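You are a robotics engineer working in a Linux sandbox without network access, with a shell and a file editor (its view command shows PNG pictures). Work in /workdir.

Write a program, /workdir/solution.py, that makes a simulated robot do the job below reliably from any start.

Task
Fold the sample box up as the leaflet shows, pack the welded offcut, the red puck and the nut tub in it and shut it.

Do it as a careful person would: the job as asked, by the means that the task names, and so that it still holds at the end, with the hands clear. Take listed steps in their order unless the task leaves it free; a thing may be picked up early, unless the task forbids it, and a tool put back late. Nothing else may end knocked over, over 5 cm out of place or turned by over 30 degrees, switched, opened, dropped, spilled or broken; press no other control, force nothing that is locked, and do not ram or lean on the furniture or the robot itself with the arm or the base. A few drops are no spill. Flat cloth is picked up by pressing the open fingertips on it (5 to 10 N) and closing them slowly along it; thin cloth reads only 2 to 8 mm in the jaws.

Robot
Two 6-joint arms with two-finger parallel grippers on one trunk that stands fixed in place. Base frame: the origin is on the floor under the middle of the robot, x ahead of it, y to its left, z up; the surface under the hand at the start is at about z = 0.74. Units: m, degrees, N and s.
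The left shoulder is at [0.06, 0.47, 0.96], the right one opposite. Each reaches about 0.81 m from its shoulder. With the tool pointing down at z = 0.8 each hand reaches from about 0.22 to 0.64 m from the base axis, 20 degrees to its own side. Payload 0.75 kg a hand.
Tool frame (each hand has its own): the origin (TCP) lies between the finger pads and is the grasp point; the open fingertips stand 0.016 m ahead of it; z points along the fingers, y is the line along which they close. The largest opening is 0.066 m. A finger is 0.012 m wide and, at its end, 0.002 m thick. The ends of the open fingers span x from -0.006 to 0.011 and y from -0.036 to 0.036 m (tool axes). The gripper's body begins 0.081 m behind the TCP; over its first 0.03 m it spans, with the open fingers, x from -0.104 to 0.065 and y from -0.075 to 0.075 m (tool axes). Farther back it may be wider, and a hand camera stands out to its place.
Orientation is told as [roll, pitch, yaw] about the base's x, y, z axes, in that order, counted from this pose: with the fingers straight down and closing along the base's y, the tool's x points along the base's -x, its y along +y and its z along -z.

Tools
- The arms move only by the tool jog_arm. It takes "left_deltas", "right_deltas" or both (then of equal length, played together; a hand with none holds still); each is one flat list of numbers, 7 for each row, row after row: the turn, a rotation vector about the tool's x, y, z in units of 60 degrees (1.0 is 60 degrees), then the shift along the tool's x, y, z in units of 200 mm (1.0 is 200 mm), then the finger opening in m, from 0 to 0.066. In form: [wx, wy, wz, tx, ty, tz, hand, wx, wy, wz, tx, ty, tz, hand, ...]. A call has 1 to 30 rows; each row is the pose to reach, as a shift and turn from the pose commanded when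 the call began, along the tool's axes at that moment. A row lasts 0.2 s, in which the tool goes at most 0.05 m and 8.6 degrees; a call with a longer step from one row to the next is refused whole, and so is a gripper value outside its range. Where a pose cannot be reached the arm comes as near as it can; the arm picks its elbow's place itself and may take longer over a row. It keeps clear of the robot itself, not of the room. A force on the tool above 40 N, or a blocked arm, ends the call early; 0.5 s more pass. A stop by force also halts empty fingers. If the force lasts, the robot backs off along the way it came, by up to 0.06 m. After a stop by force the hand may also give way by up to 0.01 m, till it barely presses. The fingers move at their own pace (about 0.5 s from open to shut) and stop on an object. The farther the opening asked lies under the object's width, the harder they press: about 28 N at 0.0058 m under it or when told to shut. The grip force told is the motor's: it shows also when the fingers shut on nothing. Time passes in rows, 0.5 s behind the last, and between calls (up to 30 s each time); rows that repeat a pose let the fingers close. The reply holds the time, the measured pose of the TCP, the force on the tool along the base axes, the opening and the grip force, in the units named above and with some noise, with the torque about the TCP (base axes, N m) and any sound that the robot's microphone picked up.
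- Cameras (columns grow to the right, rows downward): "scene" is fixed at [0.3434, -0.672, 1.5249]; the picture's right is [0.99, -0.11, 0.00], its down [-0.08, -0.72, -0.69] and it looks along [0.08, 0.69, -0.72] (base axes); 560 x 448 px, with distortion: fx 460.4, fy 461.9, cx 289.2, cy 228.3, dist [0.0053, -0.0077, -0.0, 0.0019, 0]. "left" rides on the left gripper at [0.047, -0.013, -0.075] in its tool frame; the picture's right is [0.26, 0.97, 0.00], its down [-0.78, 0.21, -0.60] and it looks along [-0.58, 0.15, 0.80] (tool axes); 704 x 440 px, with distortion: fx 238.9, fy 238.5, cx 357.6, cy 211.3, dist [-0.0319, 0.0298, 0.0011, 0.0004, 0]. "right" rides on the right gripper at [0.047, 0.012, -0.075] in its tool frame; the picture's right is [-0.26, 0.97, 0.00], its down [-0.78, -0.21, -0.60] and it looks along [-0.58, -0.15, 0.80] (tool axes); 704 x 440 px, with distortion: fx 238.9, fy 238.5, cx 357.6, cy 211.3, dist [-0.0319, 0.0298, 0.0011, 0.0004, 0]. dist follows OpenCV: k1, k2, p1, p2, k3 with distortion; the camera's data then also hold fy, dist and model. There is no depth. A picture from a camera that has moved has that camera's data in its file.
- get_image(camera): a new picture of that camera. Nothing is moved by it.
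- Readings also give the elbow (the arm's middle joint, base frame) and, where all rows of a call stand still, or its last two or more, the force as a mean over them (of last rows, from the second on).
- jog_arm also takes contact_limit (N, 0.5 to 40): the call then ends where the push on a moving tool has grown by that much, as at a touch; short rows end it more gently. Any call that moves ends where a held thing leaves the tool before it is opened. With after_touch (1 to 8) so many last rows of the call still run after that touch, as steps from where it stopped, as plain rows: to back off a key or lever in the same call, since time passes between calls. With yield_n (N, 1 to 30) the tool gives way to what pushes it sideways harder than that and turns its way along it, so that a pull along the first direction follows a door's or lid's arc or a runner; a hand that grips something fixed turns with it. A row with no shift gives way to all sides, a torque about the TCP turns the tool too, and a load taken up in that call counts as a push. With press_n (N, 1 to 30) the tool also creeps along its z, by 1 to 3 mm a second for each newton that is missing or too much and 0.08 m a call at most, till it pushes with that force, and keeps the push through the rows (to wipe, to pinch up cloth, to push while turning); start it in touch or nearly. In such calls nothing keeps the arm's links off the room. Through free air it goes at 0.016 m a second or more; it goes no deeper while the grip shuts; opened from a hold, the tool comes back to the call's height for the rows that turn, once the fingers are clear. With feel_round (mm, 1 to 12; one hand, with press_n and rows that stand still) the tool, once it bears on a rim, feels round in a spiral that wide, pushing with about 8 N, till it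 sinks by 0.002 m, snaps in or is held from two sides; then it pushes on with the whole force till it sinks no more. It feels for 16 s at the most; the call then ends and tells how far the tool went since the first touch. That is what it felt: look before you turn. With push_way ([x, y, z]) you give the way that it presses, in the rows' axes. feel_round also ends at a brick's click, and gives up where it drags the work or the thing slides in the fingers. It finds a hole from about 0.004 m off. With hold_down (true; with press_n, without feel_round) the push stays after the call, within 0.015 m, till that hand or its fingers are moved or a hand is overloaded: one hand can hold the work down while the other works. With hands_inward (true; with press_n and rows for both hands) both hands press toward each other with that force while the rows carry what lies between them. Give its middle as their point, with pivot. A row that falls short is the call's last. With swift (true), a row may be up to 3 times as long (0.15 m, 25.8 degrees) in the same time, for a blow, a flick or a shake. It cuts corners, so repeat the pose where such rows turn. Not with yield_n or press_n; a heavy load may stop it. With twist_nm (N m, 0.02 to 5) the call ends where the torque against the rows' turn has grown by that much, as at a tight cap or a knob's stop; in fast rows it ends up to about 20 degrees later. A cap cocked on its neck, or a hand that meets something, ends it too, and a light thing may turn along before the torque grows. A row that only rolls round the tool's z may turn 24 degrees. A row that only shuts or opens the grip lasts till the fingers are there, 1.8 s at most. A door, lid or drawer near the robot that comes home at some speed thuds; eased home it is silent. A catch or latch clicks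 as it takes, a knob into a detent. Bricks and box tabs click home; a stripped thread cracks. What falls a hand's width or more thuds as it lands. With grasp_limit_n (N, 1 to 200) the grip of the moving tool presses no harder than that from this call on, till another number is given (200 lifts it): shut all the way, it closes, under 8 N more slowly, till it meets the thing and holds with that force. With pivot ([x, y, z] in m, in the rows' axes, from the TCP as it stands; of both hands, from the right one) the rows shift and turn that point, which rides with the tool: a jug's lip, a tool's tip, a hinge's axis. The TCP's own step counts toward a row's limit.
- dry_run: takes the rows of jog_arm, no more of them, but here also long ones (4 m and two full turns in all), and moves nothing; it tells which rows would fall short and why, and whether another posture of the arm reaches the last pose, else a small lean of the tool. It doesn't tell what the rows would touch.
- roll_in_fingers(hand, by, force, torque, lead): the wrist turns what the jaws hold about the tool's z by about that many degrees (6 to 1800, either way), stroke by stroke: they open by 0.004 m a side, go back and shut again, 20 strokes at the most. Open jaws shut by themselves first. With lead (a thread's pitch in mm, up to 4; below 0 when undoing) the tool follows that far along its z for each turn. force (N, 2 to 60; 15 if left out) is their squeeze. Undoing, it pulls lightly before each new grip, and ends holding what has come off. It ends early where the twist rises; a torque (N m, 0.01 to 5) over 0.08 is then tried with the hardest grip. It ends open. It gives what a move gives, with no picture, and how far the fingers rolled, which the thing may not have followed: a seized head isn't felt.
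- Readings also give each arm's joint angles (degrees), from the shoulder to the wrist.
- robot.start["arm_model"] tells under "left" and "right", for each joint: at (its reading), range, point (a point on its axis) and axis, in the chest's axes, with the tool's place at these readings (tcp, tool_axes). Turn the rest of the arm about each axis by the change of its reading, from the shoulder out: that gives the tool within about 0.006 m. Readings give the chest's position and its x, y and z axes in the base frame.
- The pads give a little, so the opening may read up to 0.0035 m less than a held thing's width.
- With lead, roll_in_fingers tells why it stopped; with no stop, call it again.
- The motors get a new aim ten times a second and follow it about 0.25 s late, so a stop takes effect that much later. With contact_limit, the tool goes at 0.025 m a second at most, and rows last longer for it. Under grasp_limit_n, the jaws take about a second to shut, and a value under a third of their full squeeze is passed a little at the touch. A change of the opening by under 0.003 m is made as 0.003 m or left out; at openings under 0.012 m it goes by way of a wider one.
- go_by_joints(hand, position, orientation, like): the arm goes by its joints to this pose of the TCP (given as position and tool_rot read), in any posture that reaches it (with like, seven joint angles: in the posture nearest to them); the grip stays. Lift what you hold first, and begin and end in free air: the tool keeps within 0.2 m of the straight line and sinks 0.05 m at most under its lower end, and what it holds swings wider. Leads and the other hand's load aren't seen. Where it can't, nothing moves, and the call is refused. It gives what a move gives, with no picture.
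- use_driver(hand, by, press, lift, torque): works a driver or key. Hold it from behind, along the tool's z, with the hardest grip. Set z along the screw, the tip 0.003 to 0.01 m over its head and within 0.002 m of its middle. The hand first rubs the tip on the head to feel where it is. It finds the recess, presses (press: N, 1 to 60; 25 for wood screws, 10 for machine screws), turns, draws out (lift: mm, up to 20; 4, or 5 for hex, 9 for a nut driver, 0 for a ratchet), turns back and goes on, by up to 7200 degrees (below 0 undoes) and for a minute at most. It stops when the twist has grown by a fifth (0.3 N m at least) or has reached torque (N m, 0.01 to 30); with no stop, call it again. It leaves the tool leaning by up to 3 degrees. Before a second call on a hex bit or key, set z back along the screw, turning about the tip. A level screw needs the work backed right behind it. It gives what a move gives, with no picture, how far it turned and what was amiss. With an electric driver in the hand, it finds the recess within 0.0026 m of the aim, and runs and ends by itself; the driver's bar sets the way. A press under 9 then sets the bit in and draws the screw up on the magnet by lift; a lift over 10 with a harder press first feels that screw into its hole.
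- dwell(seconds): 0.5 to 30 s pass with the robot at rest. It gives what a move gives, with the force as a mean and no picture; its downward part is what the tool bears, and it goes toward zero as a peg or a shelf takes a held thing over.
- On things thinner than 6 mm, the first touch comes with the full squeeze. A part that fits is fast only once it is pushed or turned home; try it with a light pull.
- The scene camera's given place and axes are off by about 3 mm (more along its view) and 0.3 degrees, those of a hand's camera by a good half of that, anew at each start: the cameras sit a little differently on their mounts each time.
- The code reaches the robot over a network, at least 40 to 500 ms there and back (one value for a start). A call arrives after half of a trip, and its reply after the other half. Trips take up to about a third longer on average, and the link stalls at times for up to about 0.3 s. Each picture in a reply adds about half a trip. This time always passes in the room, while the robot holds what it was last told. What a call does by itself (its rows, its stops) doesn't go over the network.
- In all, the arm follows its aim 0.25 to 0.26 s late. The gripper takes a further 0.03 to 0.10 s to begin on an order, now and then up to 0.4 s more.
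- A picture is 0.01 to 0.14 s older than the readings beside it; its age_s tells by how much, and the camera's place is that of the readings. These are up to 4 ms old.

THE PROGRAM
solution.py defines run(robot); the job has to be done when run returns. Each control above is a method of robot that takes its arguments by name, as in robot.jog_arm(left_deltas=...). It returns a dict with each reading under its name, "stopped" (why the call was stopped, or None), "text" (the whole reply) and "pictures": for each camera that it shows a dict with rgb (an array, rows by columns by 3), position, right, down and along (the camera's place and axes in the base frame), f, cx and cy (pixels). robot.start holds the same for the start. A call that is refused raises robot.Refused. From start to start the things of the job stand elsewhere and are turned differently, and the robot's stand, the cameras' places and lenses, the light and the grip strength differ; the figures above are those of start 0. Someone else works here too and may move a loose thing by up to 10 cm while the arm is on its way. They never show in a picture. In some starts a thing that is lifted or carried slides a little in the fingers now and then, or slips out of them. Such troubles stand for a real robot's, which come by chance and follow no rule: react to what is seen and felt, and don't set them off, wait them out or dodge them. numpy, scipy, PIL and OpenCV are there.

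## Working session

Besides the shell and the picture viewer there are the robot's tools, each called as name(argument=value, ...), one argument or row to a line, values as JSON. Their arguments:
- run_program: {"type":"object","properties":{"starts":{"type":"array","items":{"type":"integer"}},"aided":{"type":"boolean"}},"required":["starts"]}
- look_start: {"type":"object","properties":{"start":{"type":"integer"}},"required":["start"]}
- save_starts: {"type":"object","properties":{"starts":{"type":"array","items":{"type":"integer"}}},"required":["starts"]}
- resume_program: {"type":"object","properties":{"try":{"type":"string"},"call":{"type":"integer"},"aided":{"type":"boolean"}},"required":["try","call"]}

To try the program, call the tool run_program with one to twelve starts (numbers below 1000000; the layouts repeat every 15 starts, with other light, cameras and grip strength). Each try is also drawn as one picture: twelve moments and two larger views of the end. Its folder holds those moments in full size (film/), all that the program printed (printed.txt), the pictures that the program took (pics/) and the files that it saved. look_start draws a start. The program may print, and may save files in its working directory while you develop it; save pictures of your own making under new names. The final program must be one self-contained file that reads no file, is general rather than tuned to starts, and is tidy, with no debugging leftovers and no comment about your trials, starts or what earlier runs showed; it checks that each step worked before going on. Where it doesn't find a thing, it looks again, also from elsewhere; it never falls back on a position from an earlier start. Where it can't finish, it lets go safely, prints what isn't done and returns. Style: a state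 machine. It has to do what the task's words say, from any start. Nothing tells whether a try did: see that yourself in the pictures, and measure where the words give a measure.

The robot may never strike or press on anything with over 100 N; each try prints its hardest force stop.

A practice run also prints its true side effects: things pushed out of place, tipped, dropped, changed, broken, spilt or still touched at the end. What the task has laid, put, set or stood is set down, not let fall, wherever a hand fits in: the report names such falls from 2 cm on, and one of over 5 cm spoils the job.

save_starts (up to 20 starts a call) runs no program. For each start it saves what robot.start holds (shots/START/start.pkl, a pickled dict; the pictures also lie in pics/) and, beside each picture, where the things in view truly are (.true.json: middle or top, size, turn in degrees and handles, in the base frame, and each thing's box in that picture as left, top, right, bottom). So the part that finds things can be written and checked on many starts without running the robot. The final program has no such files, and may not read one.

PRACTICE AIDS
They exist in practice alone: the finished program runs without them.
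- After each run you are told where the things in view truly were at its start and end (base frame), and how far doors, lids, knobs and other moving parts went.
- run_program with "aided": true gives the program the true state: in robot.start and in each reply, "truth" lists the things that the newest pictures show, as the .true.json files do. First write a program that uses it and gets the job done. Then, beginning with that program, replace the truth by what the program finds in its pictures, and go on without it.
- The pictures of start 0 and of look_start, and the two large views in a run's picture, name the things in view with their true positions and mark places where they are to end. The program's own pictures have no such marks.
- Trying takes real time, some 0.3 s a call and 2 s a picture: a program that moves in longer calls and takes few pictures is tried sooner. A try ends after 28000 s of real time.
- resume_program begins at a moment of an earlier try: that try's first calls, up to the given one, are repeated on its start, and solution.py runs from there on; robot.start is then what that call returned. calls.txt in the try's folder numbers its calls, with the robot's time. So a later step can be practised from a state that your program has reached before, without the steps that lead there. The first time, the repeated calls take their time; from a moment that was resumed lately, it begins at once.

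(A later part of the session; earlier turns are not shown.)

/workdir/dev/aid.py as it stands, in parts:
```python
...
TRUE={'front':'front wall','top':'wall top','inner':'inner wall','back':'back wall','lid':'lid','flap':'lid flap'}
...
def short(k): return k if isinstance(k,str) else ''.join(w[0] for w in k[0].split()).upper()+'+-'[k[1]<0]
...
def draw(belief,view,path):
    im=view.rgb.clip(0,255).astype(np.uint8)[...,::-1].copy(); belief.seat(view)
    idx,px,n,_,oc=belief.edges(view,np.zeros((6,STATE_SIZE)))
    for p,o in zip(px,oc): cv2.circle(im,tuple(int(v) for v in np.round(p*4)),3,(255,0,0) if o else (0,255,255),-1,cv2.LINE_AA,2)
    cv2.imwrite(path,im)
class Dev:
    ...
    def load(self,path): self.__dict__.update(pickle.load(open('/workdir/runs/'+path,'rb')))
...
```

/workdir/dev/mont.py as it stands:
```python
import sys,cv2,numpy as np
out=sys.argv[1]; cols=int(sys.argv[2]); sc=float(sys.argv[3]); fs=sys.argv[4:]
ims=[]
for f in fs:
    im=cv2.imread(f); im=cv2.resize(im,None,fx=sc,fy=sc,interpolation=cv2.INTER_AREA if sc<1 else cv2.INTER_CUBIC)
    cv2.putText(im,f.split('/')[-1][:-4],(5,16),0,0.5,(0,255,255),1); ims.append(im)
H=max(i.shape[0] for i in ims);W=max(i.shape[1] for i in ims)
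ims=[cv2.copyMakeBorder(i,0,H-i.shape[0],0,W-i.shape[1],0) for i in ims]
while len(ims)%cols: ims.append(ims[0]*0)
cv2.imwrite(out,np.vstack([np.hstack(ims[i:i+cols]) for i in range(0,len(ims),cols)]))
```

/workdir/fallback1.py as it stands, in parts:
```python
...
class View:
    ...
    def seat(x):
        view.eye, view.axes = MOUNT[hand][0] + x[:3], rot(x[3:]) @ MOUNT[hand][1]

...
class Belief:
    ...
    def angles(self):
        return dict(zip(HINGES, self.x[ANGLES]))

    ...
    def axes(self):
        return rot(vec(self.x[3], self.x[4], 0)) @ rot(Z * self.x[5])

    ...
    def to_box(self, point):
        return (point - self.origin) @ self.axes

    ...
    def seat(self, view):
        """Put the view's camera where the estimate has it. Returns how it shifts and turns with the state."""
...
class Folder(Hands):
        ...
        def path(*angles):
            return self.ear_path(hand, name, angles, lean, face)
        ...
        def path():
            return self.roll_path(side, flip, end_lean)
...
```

```bash
cd /workdir; cat dev/sight.py
```

```text
from core import *

# ---------------------------------------------------------------- finding things by their outlines


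def morph(mask, operation, size):
    return cv2.morphologyEx(mask.astype(np.uint8), operation, cv2.getStructuringElement(cv2.MORPH_ELLIPSE, (size, size))) > 0


def blobs(mask, least):
    """The columns and rows of each connected part of a mask that has at least so many pixels, the largest first."""
    _, labels, stats, _ = cv2.connectedComponentsWithStats(mask.astype(np.uint8))
    areas = stats[:, cv2.CC_STAT_AREA]
    return [np.argwhere(labels == number)[:, ::-1] for number in np.argsort(-areas) if number and areas[number] >= least]


def robot_pixels(view):
    """The dark parts of a picture that reach in from its border."""
    labels = cv2.connectedComponents(morph(is_gripper(view.rgb), cv2.MORPH_CLOSE, 3).astype(np.uint8))[1]
    return morph(np.isin(labels, np.setdiff1d(np.r_[labels[0], labels[-1], labels[:, 0], labels[:, -1]], 0)), cv2.MORPH_DILATE, 5)


def evidence(view, colour):
    """For each pixel: 1 where it has a colour, -1 where it has another, and 0 where the robot or a label may hide it."""
    smooth = cv2.blur(view.rgb, (3, 3))
    own = colour(smooth)
    against = is_green(smooth) | ~(is_colourless(smooth) | morph(own, cv2.MORPH_DILATE, 5)) if colour in (is_red, is_yellow) else True
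    return np.where(robot_pixels(view), 0, np.where(own, 1, -1 * against)).astype(np.float32)


def posed(points, pose):
    return points @ rot(Z * pose[3]).T + pose[:3]


def silhouette(view, solids, pose):
    mask = np.zeros(view.rgb.shape[:2], np.uint8)
    for points in solids:
        corners = (16 * view.project(posed(points, pose))).clip(-1e5, 1e5).astype(np.int32)
        cv2.fillConvexPoly(mask, cv2.convexHull(corners), 1, shift=4)
    return mask


def climb(score, x, steps, halvings):
    """Pattern search for the x with the highest score."""
    x = np.array(x, float)
    top = score(x)
    for halving in range(halvings):
        moves = np.r_[steps, -steps] / 2 ** halving
        for _ in range(12):
            scores = [score(x + move) for move in moves]
            if max(scores) <= top:
                break
            x, top = x + moves[np.argmax(scores)], max(scores)
    return x, top


def match(view, values, solids, starts, steps):
    """The pose (x, y, z, heading) at which some solids cover the evidence best, and how sure that is, up to 1."""
    def score(pose):
        mask = silhouette(view, solids, pose)
        return cv2.mean(values, mask)[0] * cv2.countNonZero(mask)
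    pose, _ = max((climb(score, start, steps, 1) for start in starts), key=lambda found: found[1])
    pose, top = climb(score, pose, steps / 2, 3)
    mask = silhouette(view, solids, pose)
    area = cv2.countNonZero(mask) + 1
    rim = morph(mask, cv2.MORPH_DILATE, 2 * int(2 + np.sqrt(area) / 12) + 1) & ~morph(mask, cv2.MORPH_DILATE, 3)
    return pose, top / area - (values[rim] > 0).sum() / (rim.sum() + 1)


def in_work_area(point):
    return 170 < point[0] < 740 and abs(point[1]) < 560


def seek_box(view, angles):
    """The pose that best explains the largest patch of card in a view, or None."""
    values = evidence(view, is_card)
    solids = [np.c_[PANELS[name].outline, np.full(len(PANELS[name].outline), CARD)] @ R.T + t
              for name, (R, t) in place_panels(angles).items()]
    middle = np.concatenate(solids).mean(0)
    for pixels in blobs(morph(values > 0, cv2.MORPH_OPEN, 3), 800):
        spot = view.on_level([pixels.mean(0)], TABLE + middle[2])[0]
        if in_work_area(spot):
            starts = [(*(spot - rot(Z * heading) @ middle)[:2], TABLE, heading) for heading in range(0, 360, 30)]
            return match(view, values, solids, starts, np.diag([16.0, 16, 0, 10])[[0, 1, 3]])[0]
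    return None


def disc(radius, *levels):
    return np.array([(radius * cos(a), radius * sin(a), z) for a in range(0, 360, 15) for z in levels])


def block(*spans):
    return np.array(list(itertools.product(*spans)), float)


class Item:
    """A thing to pack. Its pose is the place of its foot and the heading of its length; the fingers take it by its width."""

    def __init__(self, name, colour, solids, sure):
        self.name, self.colour, self.solids, self.sure = name, colour, solids, sure
        self.length, self.width, self.height = np.concatenate(solids).max(0) * [2, 2, 1]
        self.round = len(solids) == 1
        self.pose = None   # while it stands on the table
        self.seat = None   # its pose in the box's axes, once it is packed

    def fit(self, view, pose, values=None):
        """The pose near a given one at which a view shows the item, and how sure that is (1 is sure enough)."""
        starts = [pose + vec(0, 0, 0, turn) for turn in ((0,) if self.round else range(0, 180, 30))]
        steps = np.diag([4.0, 4, 0, 10])[[0, 1] if self.round else [0, 1, 3]]
        pose, quality = match(view, evidence(view, self.colour) if values is None else values, self.solids, starts, steps)
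        return pose, quality / self.sure

    def seek(self, view, level):
        """The places in a view where the item may be, standing at a level, each with how sure that is."""
        values = evidence(view, self.colour)
        mask = values > 0 if self.round else morph(values > 0, cv2.MORPH_OPEN, 3)
        for pixels in blobs(morph(mask, cv2.MORPH_CLOSE, 5), 25)[:12]:
            pose = vec(*view.on_level([pixels.mean(0)], level + 0.7 * self.height)[0, :2], level, 0)
            area = cv2.contourArea(cv2.convexHull(pixels.astype(np.int32)))
            around = view.colours(view.project(posed(disc(48, 0), pose)))
            if in_work_area(pose) and 0.35 < area / (silhouette(view, self.solids, pose).sum() + 1) < 2.5 \
                    and (self.round or (is_green(around) | is_card(around)).mean() > 0.6):
                yield self.fit(view, pose, values)

    def spheres(self, pose):
        centres = block((12 - self.length / 2, self.length / 2 - 12), (12 - self.width / 2, self.width / 2 - 12), (11, self.height - 11))
        return np.c_[posed(centres, pose), np.full(len(centres), 11.0 if self.round else 13.0)]


def things_to_pack():
    channel = [block((-25, 25), (-20, 20), (0, 3))] + [block((-25, 25), (17 * s, 20 * s), (0, 22)) for s in (1, -1)]
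    return [Item('welded offcut', is_colourless, channel, 0.4),
            Item('red puck', is_red, [disc(20, 0, 20)], 0.4),
            Item('nut tub', is_yellow, [disc(21, 21, 26)], 0.25)]


class Table:
    """The outline of the table's top, and of the leaflet that stands on it, from some views."""

    def __init__(self, views):
        cells = np.stack(np.meshgrid(np.arange(150, 900, 5.0), np.arange(-750, 750, 5.0), TABLE, indexing='ij'), -1)[:, :, 0]
        green, white = np.zeros((2, *cells.shape[:2]), bool)
        for view in views:
            colours = view.colours(view.project(cells)) * ((cells - view.eye) @ view.axes[:, 2] > 50)[..., None]
            green |= morph(is_green(colours), cv2.MORPH_OPEN, 3)
            white |= is_colourless(colours) & (colours.min(-1) > 110)

        def patches(mask, least):
            return [cells[pixels[:, 1], pixels[:, 0], :2].astype(np.float32) for pixels in blobs(mask, least)]
        if not patches(green, 300):
            raise Trouble('the table is not to be seen')
        self.outline = cv2.convexHull(np.concatenate(patches(green, 300)))
        within = np.reshape([self.margin(cell) > 25 for cell in cells.reshape(-1, 3)], green.shape)
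        sheets = patches(morph(morph(white & ~green, cv2.MORPH_CLOSE, 7), cv2.MORPH_OPEN, 7) & within, 300)
        self.leaflet = cv2.convexHull(sheets[0] if sheets else np.float32([(900, 0)]))
        corners = self.leaflet[:, 0]
        foot = [a + (b - a) * share for a, b in zip(corners, np.roll(corners, -1, 0)) for share in shares(np.linalg.norm(b - a) / 20)]
        self.obstacles = np.array([(x + 12 + 0.2 * z, y, TABLE + z, 16) for x, y in foot if x < 720 for z in range(8, 190, 28)]).reshape(-1, 4)

    def margin(self, point):
        """How far within the table's edge a point lies."""
        return cv2.pointPolygonTest(self.outline, (float(point[0]), float(point[1])), True)

    def is_free(self, point, room=0):
        """Whether a point lies on the table, so far from its edge and from the leaflet."""
        return self.margin(point) > room and cv2.pointPolygonTest(self.leaflet, (float(point[0]), float(point[1])), True) < -room


class Eyes(Body):
    """Keeps track of where the box and the things to pack are."""

    def __init__(self, robot):
        super().__init__(robot)
        self.items, self.table = things_to_pack(), None
        self.belief.mount = {hand: calibrate_mount(hand, robot.start['pictures'][hand], OPEN) for hand in HANDS}

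    def absorb(self, views, name=None, guesses=()):
        """Bring the belief up to date with some views; a crease's angle is sought from each of the guesses."""
        trials = []
        for doubt in (0, 1):
            trial = self.belief.copy()
            trial.loosen(12 * doubt, 4 * doubt)
            trial.doubt(4 * doubt)
            if name:
                trial.guess(views, name, guesses)
            fitting, sought = np.sum([[len(panels) for panels in trial.absorb(view)] for view in views], 0)
            trials.append(((fitting + 3) / (sought + 4) - 0.05 * doubt, trial))
            if trials[-1][0] > 0.7:
                break
        share, trial = max(trials, key=lambda entry: entry[0])
        self.saw(views, trial, [entry[0] for entry in trials])  # dev
        if share < 0.45:
            raise Trouble('the box does not look as it should')
        self.belief.adopt(trial)
        for view in views:
            self.belief.seat(view)

    def look(self, *cameras):
        views = [self.view(camera) for camera in cameras]
        self.absorb(views)
        return views[0]

    def find_box(self, views):
        """Find the box anywhere in some views, with its creases about as they were. Returns whether it was found."""
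        starts = [(self.belief.x[PLACE], views[0])]
        for view in views:
            pose = seek_box(view, self.belief.angles)
            if pose is not None:
                starts += [(pose[[0, 1, 3]], view), (vec(*posed(vec(0, 90, 0), pose)[:2], pose[3] + 180), view)]
        trials = []
        for place, first in starts:
            trial = self.belief.copy()
            trial.reset(PLACE, place, [20, 20, 6])
            counts = [[len(panels) for panels in trial.absorb(view)] for view in [first] + [view for view in views if view is not first]]
            trials.append((*np.sum(counts, 0), trial))
        fitting, sought, trial = max(trials, key=lambda entry: entry[0])
        self.saw(views, trial, [fitting, sought])  # dev
        if fitting < 0.5 * sought + 30:
            return False
        self.belief.adopt(trial)
        for view in views:
            self.belief.seat(view)
        return True

    def find_creases(self, views):
        """Seek anew the angle of each crease whose panel the views do not show where it should be."""
        for name in HINGES:
            if name not in self.belief.locked and self.belief.support(views, name, self.belief.angle(name)) < 0.55:
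                self.belief.guess(views, name, [self.belief.angle(name), *range(0, 100, 16)])
        self.absorb(views)

    def find_items(self, views, items):
        """Find things on the table or in the box. Returns those that are not to be seen."""
        missing = []
        for item in sorted(items, key=lambda item: not item.round):
            others = [self.whereabouts(thing) for thing in self.items if thing is not item and thing.round and thing not in missing
                      and self.whereabouts(thing) is not None and not item.round]
            sightings = [(pose, sure) for view in views for pose, sure in item.seek(view, TABLE)
                         if sure > 1 and self.table.is_free(pose) and all(np.linalg.norm((pose - place)[:2]) > 30 for place in others)]
            if not sightings:
                missing.append(item)
                continue
            votes = [sure + sum(more for place, more in sightings if np.linalg.norm((pose - place)[:2]) < 20) for pose, sure in sightings]
            self.note(item, sightings[np.argmax(votes)][0])
        return missing

    def note(self, item, pose):
        """Remember where an item stands: on the table, or in the box."""
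        spot = self.belief.to_box(pose[:3])
        if abs(spot[0]) < 84 and abs(spot[1]) < 59:
            item.pose, item.seat = None, vec(*spot[:2], CARD, pose[3] - self.belief.x[5])
        else:
            item.pose, item.seat = vec(*pose[:2], TABLE, pose[3]), None

    def in_box(self, seat):
        return vec(*self.belief.to_world(seat[:3]), seat[3] + self.belief.x[5])

    def whereabouts(self, item):
        return item.pose if item.seat is None else self.in_box(item.seat)
```

```bash
cd /workdir; ls runs/077_start59/look_39* runs/077_start49/look_38*; python3 dev/mont.py /tmp/m.png 2 1 runs/077_start59/look_397.jpg runs/077_start49/look_385.jpg runs/077_start59/look_356.jpg runs/077_start59/look_354.jpg 2>&1 | tail -1; ls runs/077_start59/look_35*
```

```text
runs/077_start49/look_385.jpg
runs/077_start49/look_385.pkl
runs/077_start59/look_390.jpg
runs/077_start59/look_397.jpg
runs/077_start59/look_397.pkl

runs/077_start59/look_354.jpg
```

```bash
cd /workdir; cat dev/lid.py; for s in 54 55; do grep -B6 -A2 '!!.*force' runs/077_start$s/printed.txt | head -12 | cut -c1-200; done
```

```text
from steps import *

# ---------------------------------------------------------------- the lid

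LID_TORQUE = 140.0   # N mm that keep the lid's crease bending
LID_GRIP = 68.0      # how far from its crease the lid is pushed down


class Closer(Folder):
    """One hand pushes the lid over from behind; the other holds the box by the double wall, and then guides the flap in."""

    def lid_stations(self):
        back, lid = self.angle('back'), self.angle('lid')
        return [(back, lid, 30)] + [(back + (90 - back) * k, lid + max(15 - lid, 0) * k, 0) for k in np.linspace(0, 1, 6)]

    def raising_path(self, R, x, stations):
        """Closed fingers push the lid's end with their side while it leans out, and then its face with their tip."""
        behind = self.belief.axes[:, 1]
        side = unit(behind - R[:, 2] * (behind @ R[:, 2]))
        aims = []
        for back, lid, gap in stations:
            axes, shift = place_panels({'back': back, 'lid': lid}, self.belief.origin, self.belief.axes)['lid']
            if axes[:, 2] @ R[:, 2] < 0.4:
                aims.append(Aim.tip(axes @ vec(x, 204, 0) + shift + R[:, 2] * 16 + side * 10 + behind * gap, R, 0))
            else:
                aims.append(touch(axes @ vec(x, 190, -gap) + shift, R, 0, normal=-axes[:, 2]))
        return aims

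    def on_lid(self, R, x, lid, grip=LID_GRIP, more=0.0):
        """Closed fingers bend the lid to an angle, pushing a little more downward than square to it."""
        axes, shift = place_panels({'back': 90, 'lid': lid}, self.belief.origin, self.belief.axes)['lid']
        tilt = max(90 - lid - 18, 0)
        way = self.belief.axes @ vec(0, -sin(tilt), -cos(tilt))
        push = way * LID_TORQUE / grip / (way @ axes[:, 2]) - Z * more
        return touch(axes @ vec(x, 96 + grip, 0) + shift, R, 0, push=push, normal=-axes[:, 2])

    def guide(self, R, x, y, z, force=0.0):
        """Closed fingers with their inner side at y and their end at z, pushing toward the back."""
        point, behind = self.belief.to_world(vec(x, y, z)), self.belief.axes[:, 1]
        aim = touch(point, R, 0, normal=-behind, push=behind * force)
        return aim.but(Z * (touch(point, R, 0).p - aim.p)[2])

    def anchor(self, R, x):
        return touch(self.belief.to_world(vec(x, -55, 40)), R, 0, push=self.belief.axes @ vec(0, 1.5, -17))

    def plan_lid(self):
        behind, stations, obstacles = self.belief.axes[:, 1], self.lid_stations(), self.box_points()
        for hand, x in itertools.product(HANDS, (0, -25, 25)):
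            guides = ranked((self.room(other(hand), [self.anchor(G, x), self.guide(G, x, -90, 56), self.guide(G, x, -45, 43)]), 0.3 * abs(lean), G)
                            for lean in range(-20, 21, 10) for flip in (1, -1) for G in [tool_axes(-behind, lean, 24, flip)])
            for lean, roll, flip in itertools.product(range(-30, 31, 10), (32, 38), (1, -1)) if guides else ():
                R = tool_axes(behind, lean, roll, flip)
                path, closing = self.raising_path(R, x, stations[::2]), [self.on_lid(R, x, lid) for lid in (45, 64, 82)]
                push = min(self.room(hand, path[:1], obstacles), self.room(hand, path + closing)), 0.2 * abs(lean) + 0.1 * abs(x)
                for room, cost, G in guides[:3] if push[0] > 0 else ():
                    gap = min(gap_between_arms({hand: aim, other(hand): self.guide(G, x, -45, 43)}) for aim in closing[1:])
                    yield paired(push, (min(room, 2 * gap), cost), (hand, x, R, G))

    def push_back_up(self, hand, x, R, G):
        """Hold the box, and push the lid until the back wall stands upright. Returns the way that the pushing hand took."""
        self.park(hand)
        self.press(other(hand), self.anchor(G, x))
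        self.travel({hand: within_reach(hand, self.raising_path(R, x, self.lid_stations())[0].but(Z * 35))})
        self.look(hand)
        path = self.raising_path(R, x, self.lid_stations())
        self.reach({hand: path[0]}, within=3)
        self.move({hand: path[1:]}, step=10, stay=1)
        self.report('back up', HANDS)  # dev
        return path

    def raise_back(self, plan):
        hand = plan[0]
        path = self.push_back_up(*plan)
        self.move({hand: [*path[:2:-1], within_reach(hand, path[3].but(Z * 45 + self.belief.axes[:, 1] * 20))]}, step=15, free=True)
        self.let_up(other(hand), 50)
        self.belief.loosen(3, 2)
        self.belief.doubt(5, ['lid'])
        self.absorb([self.view(other(hand)), self.view(hand)], 'back', range(20, 60, 8))
        self.report('back rests', None, True)  # dev

    def shut_lid(self, hand, x, R, G):
        belief, guide = self.belief, other(hand)
        rest = max(self.angle('lid'), 15)
        self.push_back_up(hand, x, R, G)
        self.move({hand: [self.on_lid(R, x, rest, 85)] + [self.on_lid(R, x, lid) for lid in np.linspace(rest + 5, 46, 4)]}, step=8)
        self.report('lid over', HANDS)  # dev
        self.let_up(guide)
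        off = [self.aim(guide).but(belief.axes @ way) for way in (vec(0, -15, 4), vec(0, -35, 10))]
        self.move({guide: off + [self.guide(G, x, -92, 56)]}, step=15, free=True)
        self.move({hand: [self.on_lid(R, x, lid) for lid in (55, 65)]}, step=6, stay=1)
        belief.expect('back', 90, 1.5)
        belief.loosen(3, 1.5)
        self.absorb([self.view(guide)], 'lid', (50, 58, 66))
        self.report('lid low', HANDS, True)  # dev
        self.reach({guide: self.guide(G, x, -74, 55)}, step=8)
        for y, z, force, lid in ((-60, 51, 1.3, 65), (-47, 49, 2.6, 65), (-46, 41.5, 2.6, 68), (-47, 41.5, 2.6, 76), (-48, 41.5, 2.0, 83)):
            self.move({guide: [self.guide(G, x, y, z, force)], hand: [self.on_lid(R, x, lid, more=force * (lid - 55) / 10)]}, step=4, stay=1)
            self.report(f'flap {y, lid}', HANDS)  # dev
            self.show('back', 'lid', 'flap')  # dev
        self.move({guide: [self.guide(G, x, -62, 47), self.guide(G, x, -92, 60)]}, free=True)
        self.report('flap in', HANDS)  # dev
        if self.actual(hand).p[2] > self.on_lid(R, x, 78).p[2]:
            raise Trouble('the flap has not gone in')
        self.move({hand: [self.on_lid(R, x, 91, more=4), self.on_lid(R, x, 91, more=12)]}, step=4, stay=2)
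        self.report('home', hand)  # dev
        self.let_up(hand, 70)
        belief.expect('back', 87, 2)
        belief.expect('lid', 92, 3)
        belief.expect('flap', 87, 1)


# ---------------------------------------------------------------- picking things up and setting them down

GRASP = 12.0      # the squeeze with which a thing is held
GRASP_HEIGHT = 8.0


def heading(angle):
    return vec(cos(angle), sin(angle), 0)


def grasp(pose, lean, opening):
    """The aim that holds an item at a pose, with the fingers closing across its length."""
    return Aim.tip(pose[:3] + Z * GRASP_HEIGHT, tool_axes(heading(pose[3] + 90), lean), opening)


def route_poses(start, goal, vias, height):
    """Poses of a carried thing, from over one pose by way of some points to over another."""
    corners = np.array([start[:2], *vias, goal[:2]])
    gone = np.r_[0, np.cumsum(np.linalg.norm(np.diff(corners, axis=0), axis=1) + 1e-6)]
    turn = wrap(goal[3] - start[3])
    marks = np.union1d(gone, np.linspace(0, gone[-1], int(max(gone[-1] / 35, abs(turn) / 12)) + 2))
    return [vec(np.interp(mark, gone, corners[:, 0]), np.interp(mark, gone, corners[:, 1]), TABLE + height, start[3] + turn * mark / gone[-1])
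            for mark in marks]


class Packer(Closer):
    """Carries the things to pack, upright and low."""

    def plan_transfer(self, item, goal, turns):
        """The ways to take an item to a pose, at which the fingers close across it at one of some turns to that pose."""
        start, obstacles = self.whereabouts(item), self.box_points()
        if item.seat is not None:
            obstacles = obstacles[gaps(obstacles, item.spheres(start)) > -10]
        gape = OPEN if item.seat is None else item.width + 14
        takes = np.arange(0, 360, 30) + goal[3] if item.round else start[3] + vec(0, 180)
        for hand, lean in itertools.product(HANDS, (0, -10, 10, -20, 20, -30, 30)):
            def room_at(pose, opening):
                aim = grasp(pose, lean, opening)
                return self.room(hand, [aim, aim.but(Z * 55)], obstacles), inverse(hand, aim.p, aim.R)[5], pose
            picks = [pick for pick in (room_at(vec(*start[:3], angle), gape) for angle in takes) if pick[0] > 0]
            puts = [put for put in (room_at(goal + vec(0, 0, 0, turn), item.width + 10) for turn in turns) if put[0] > 0] if picks else []
            for pick, put in itertools.product(picks, puts):
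                if abs(pick[1] - put[1]) < 170:
                    cost = 0.3 * abs(lean) + 0.04 * abs(pick[1] - put[1]) + 0.2 * abs(wrap(2 * (put[2][3] - goal[3])))
                    yield min(pick[0], put[0]), cost, (gape, hand, lean, pick[2], put[2])

    def find_route(self, item, hand, lean, start, goal):
        """The lowest way over the table on which the item and the hand pass everything, or None."""
        card = self.card_points()
        packed = [thing.spheres(self.in_box(thing.seat)) for thing in self.items if thing.seat is not None and thing is not item]
        obstacles = np.concatenate([card, *packed, self.surroundings])
        detours = [[]] + [[self.belief.to_world(vec(x * side, y, 0))[:2] for x, y in points] for side in (1, -1)
                          for points in ([(125, 70)], [(135, 190), (125, 50)], [(135, 270), (135, 100)])]
        for height, vias in itertools.product((14, 36, 50, 70, 100, 135, 170), detours):
            poses = route_poses(start, goal, vias, height)
            if all(self.table.margin(pose) > 5 for pose in poses[1:-1]) \
                    and gap_between(np.concatenate([item.spheres(pose) for pose in poses]), obstacles) > 7 \
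                    and self.room(hand, (grasp(pose, lean, item.width) for pose in poses), obstacles) > 0:
                return poses
        return None

    def with_routes(self, item, options):
        """The best few of some ways to take an item somewhere for which there is a route."""
        return list(itertools.islice((option for option in ranked(options)[:24] if self.find_route(item, *option[2][1:])), 3))

    def sight(self, item, hand, pose):
        """Where a hand's camera shows an item that should be near a pose."""
        view = self.view(hand)
        found, sure = item.fit(view, pose)
        self.saw_item(view, item, found, sure)  # dev
        if sure < 1.3:
            raise Trouble(f'the {item.name} is not where it was')
        self.note(item, found)
        return vec(*found[:3], pose[3] + (0 if item.round else wrap(2 * (found[3] - pose[3])) / 2))

    def pick_up(self, item, hand, lean, gape, pose):
        self.park(other(hand))
        self.travel({hand: within_reach(hand, grasp(pose, lean, gape).but(Z * 70))})
        pose = self.sight(item, hand, pose)
        self.reach({hand: grasp(pose, lean, gape).but(Z * 28)}, within=2.5)
        pose = self.sight(item, hand, pose)
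        self.reach({hand: grasp(pose, lean, gape)}, within=2, step=12)
        self.move({hand: [grasp(pose, lean, item.width - 8)]}, stay=6, grasp_limit_n=GRASP)
        self.report('grasped', hand)  # dev
        if abs(self.arms[hand].opening - item.width + 1) > 5:
            raise Trouble(f'the fingers did not close on the {item.name}')
        return pose

    def slippage(self, item, hand, lean, pose):
        """How far an item that should be held at a pose has shifted in the fingers."""
        if self.arms[hand].opening < item.width - 6:
            raise Trouble(f'the {item.name} has slipped out')
        view = self.view(hand)
        held = pose + np.r_[self.actual(hand).p - grasp(pose, lean, 0).p, 0]
        steps = 3 * np.array([np.r_[heading(pose[3]), 0], np.r_[Z, 0]])
        found, quality = match(view, evidence(view, item.colour), item.solids, [held], steps)
        self.saw_item(view, item, found, quality / item.sure, held)  # dev
        return (found - held)[:3].clip(-10, 10) * (quality > item.sure)

    def transfer(self, item, plan):
        """Take an item to where a plan has it go; the place moves along with the box, if a look corrects that."""
        gape, hand, lean, start, goal = plan
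        route = self.find_route(item, hand, lean, start, goal)
        start = self.pick_up(item, hand, lean, gape, start)
        route[0] = vec(*start[:2], route[0][2], start[3])
        shut, before = item.width - 8, self.belief.copy()
        try:
            item.pose = item.seat = None
            self.move({hand: [grasp(pose, lean, shut) for pose in route]}, step=18, turn=5, stay=1, free=True)
            if np.linalg.norm(before.to_box(goal[:3])) < 100:
                self.look(hand)
                goal = vec(*self.belief.to_world(before.to_box(goal[:3])), goal[3] + self.belief.x[5] - before.x[5])
            aim = grasp(goal, lean, shut).but(-self.slippage(item, hand, lean, route[-1]))
            self.reach({hand: aim.but(Z * min(route[-1][2] - goal[2], 30))}, within=2, step=12)
            self.reach({hand: aim.but(Z * 5)}, step=8)
            self.move({hand: [aim.but(push=-Z * 3)]}, step=3, stay=1)
        finally:
            self.set_down(item, hand)
        self.report('set down', hand)  # dev
        self.belief.loosen(1, 1)
        self.sight(item, hand, goal)

    def set_down(self, item, hand):
        """Lower a held item until it stands, let go, and draw the fingers up."""
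        height = self.actual(hand).fingertip()[2] - GRASP_HEIGHT - TABLE
        if height > 12 and self.arms[hand].opening > item.width - 6:
            with contextlib.suppress(Trouble):
                self.move({hand: [self.aim(hand).but(-Z * height)]}, step=8, contact_limit=8)
        self.move({hand: [self.aim(hand).but(opening=item.width + 9, push=NO_PUSH)]}, stay=2, grasp_limit_n=200)
        self.let_up(hand, 55)
  > fold the front ear room 4: l [98 -56] 32 1
[37] stroke to 51: FE+=48 |l e[-1 -1 0] o53
[41] rest: FE+=21
[48] stroke to 73: FE+=81 |l e[1 2 0] o44
[52] rest: FE+=40
[58] stroke to 140: FE+=146 |l e[0 1 0] o10
   !! 59 stopped in row 1 (left hand): the force on the tool passed its limit at 41 N (the readings are from after the stop); the commanded pose is now the mea
raise_handle: stopped in row 1 (left hand): the force on the tool passed its limit at 41 N (the readings are from after the stop); the commanded pose is now the measured one
== recover n=59 t=97 cpu=15
--
[484] roll: |l e[1 4 4] o65
[485] roll: FE+=97 |l e[-3 -2 3] o39
  > fold the front ear room 19: l [98 -56] 0 1
[34] stroke to 51: FE+=48 |l e[0 -2 0] o53
[38] rest: FE+=21
[43] stroke to 78: FE+=92 |l e[0 5 -1] o41
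[47] rest: FE+=45
[54] stroke to 140: FE+=148 |l e[0 -1 0] o12
   !! 55 stopped in row 2 (left hand): the force on the tool passed its limit at 46 N (the readings are from after the stop); the commanded pose is now the mea
raise_handle: stopped in row 2 (left hand): the force on the tool passed its limit at 46 N (the readings are from after the stop); the commanded pose is now the measured one
== recover n=55 t=94 cpu=15
```

```bash
cd /workdir; ls runs/077_start59/ | grep look_35; python3 dev/mont.py /tmp/m.png 2 1 runs/077_start59/look_397.jpg runs/077_start49/look_385.jpg runs/077_start59/look_354.jpg runs/077_start59/look_390.jpg; grep -E '^(5[4-6]|call 5[4-6])' runs/077_start55/calls.txt | cut -c1-400; sed -n 1,3p runs/077_start55/calls.txt | cut -c1-300
```

```text
look_354.jpg
54 92.9 s jog_arm
55 93.8 s jog_arm
56 95.0 s jog_arm
1 2.5 s jog_arm
2 2.7 s get_image
3 2.9 s get_image
```

View /tmp/m.png

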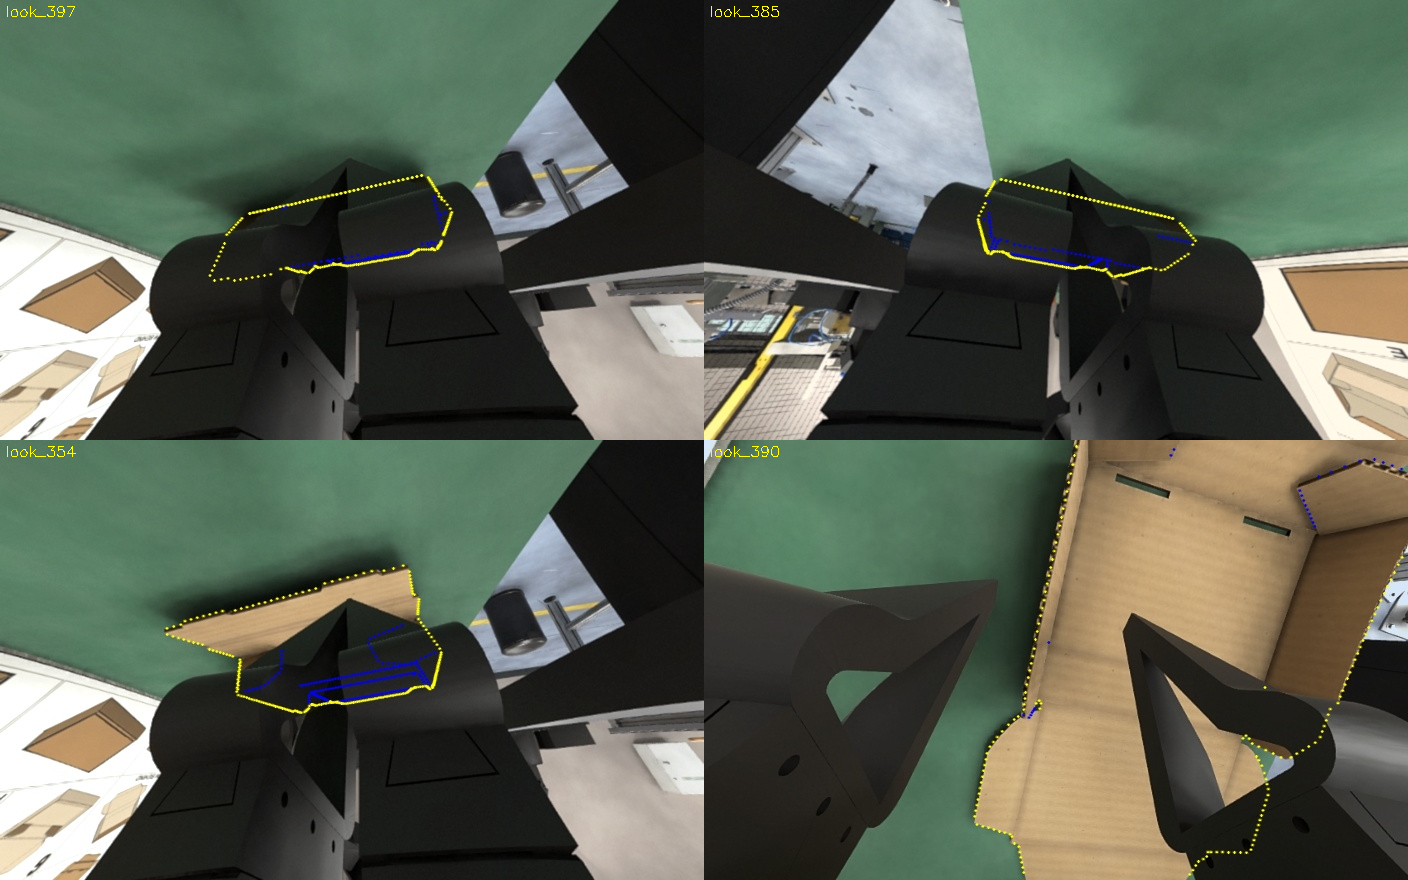

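```bash
cd /workdir; cat > /tmp/a.py <<'X'
import sys; sys.path.insert(0,'/workdir/dev')
from aid import *
for n,f in enumerate(['077_start59/look_397.pkl','077_start49/look_385.pkl']):
    d=pickle.load(open('runs/'+f,'rb')); B=d['belief']; v=d['views'][0]; v.rgb=v.rgb.astype(np.float32)
    print({short(k):round(a) for k,a in B.angles.items()}, B.x[:6]); B.seat(v); print(B.to_box(v.eye), v.axes[:,2]@B.axes)
    print({short(k):round(d['truth'][t]['now']) for k,t in TRUE.items() if t in d['truth']}, d['truth']['sample box'])
    draw(B,v,f'/tmp/p{n}.jpg')
X
python3 /tmp/a.py; ls runs/077_start59/pics | tail -5; python3 dev/mont.py /tmp/m.png 2 0.7 /tmp/p0.jpg /tmp/p1.jpg
```

```text
{'front': 52, 'top': 5, 'inner': 8, 'back': 1, 'lid': -1, 'flap': 1, 'S+': 89, 'FE+': 79, 'BE+': 0, 'W+': 9, 'S-': 71, 'FE-': 75, 'BE-': 0, 'W-': 15} [418.2  12.5 740.   -0.    0.    8.1]
[ -54.  -242.4  104.8] [ 0.2  0.9 -0.4]
{'front': 49, 'top': 13, 'inner': 1, 'back': 0, 'lid': 0, 'flap': 0, 'S+': 90, 'FE+': 86, 'BE+': 0, 'W+': 8, 'S-': 72, 'FE-': 75, 'BE-': 0, 'W-': 10} {'name': 'sample box', 'centre': [0.42, 0.012, 0.741], 'size': [0.168, 0.118, 0.003], 'yaw': 8.0, 'tilt': 0, 'foot_top_z': [0.74, 0.743]}
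{'front': 53, 'top': 61, 'inner': 50, 'back': 1, 'lid': -2, 'flap': 0, 'S+': 81, 'FE+': 87, 'BE+': -1, 'W+': 13, 'S-': 89, 'FE-': 94, 'BE-': 0, 'W-': 8} [419.3 -23.8 740.   -0.    0.  176. ]
[  56.2 -243.2  101.8] [-0.2  0.9 -0.4]
{'front': 52, 'top': 56, 'inner': 20, 'back': 0, 'lid': 0, 'flap': 0, 'S+': 74, 'FE+': 82, 'BE+': 0, 'W+': 10, 'S-': 90, 'FE-': 87, 'BE-': -1, 'W-': 8} {'name': 'sample box', 'centre': [0.423, -0.023, 0.741], 'size': [0.168, 0.118, 0.003], 'yaw': 176.0, 'tilt': 0, 'foot_top_z': [0.74, 0.743]}
435_left.png
439_left.json
439_left.png
446_right.json
446_right.png
```

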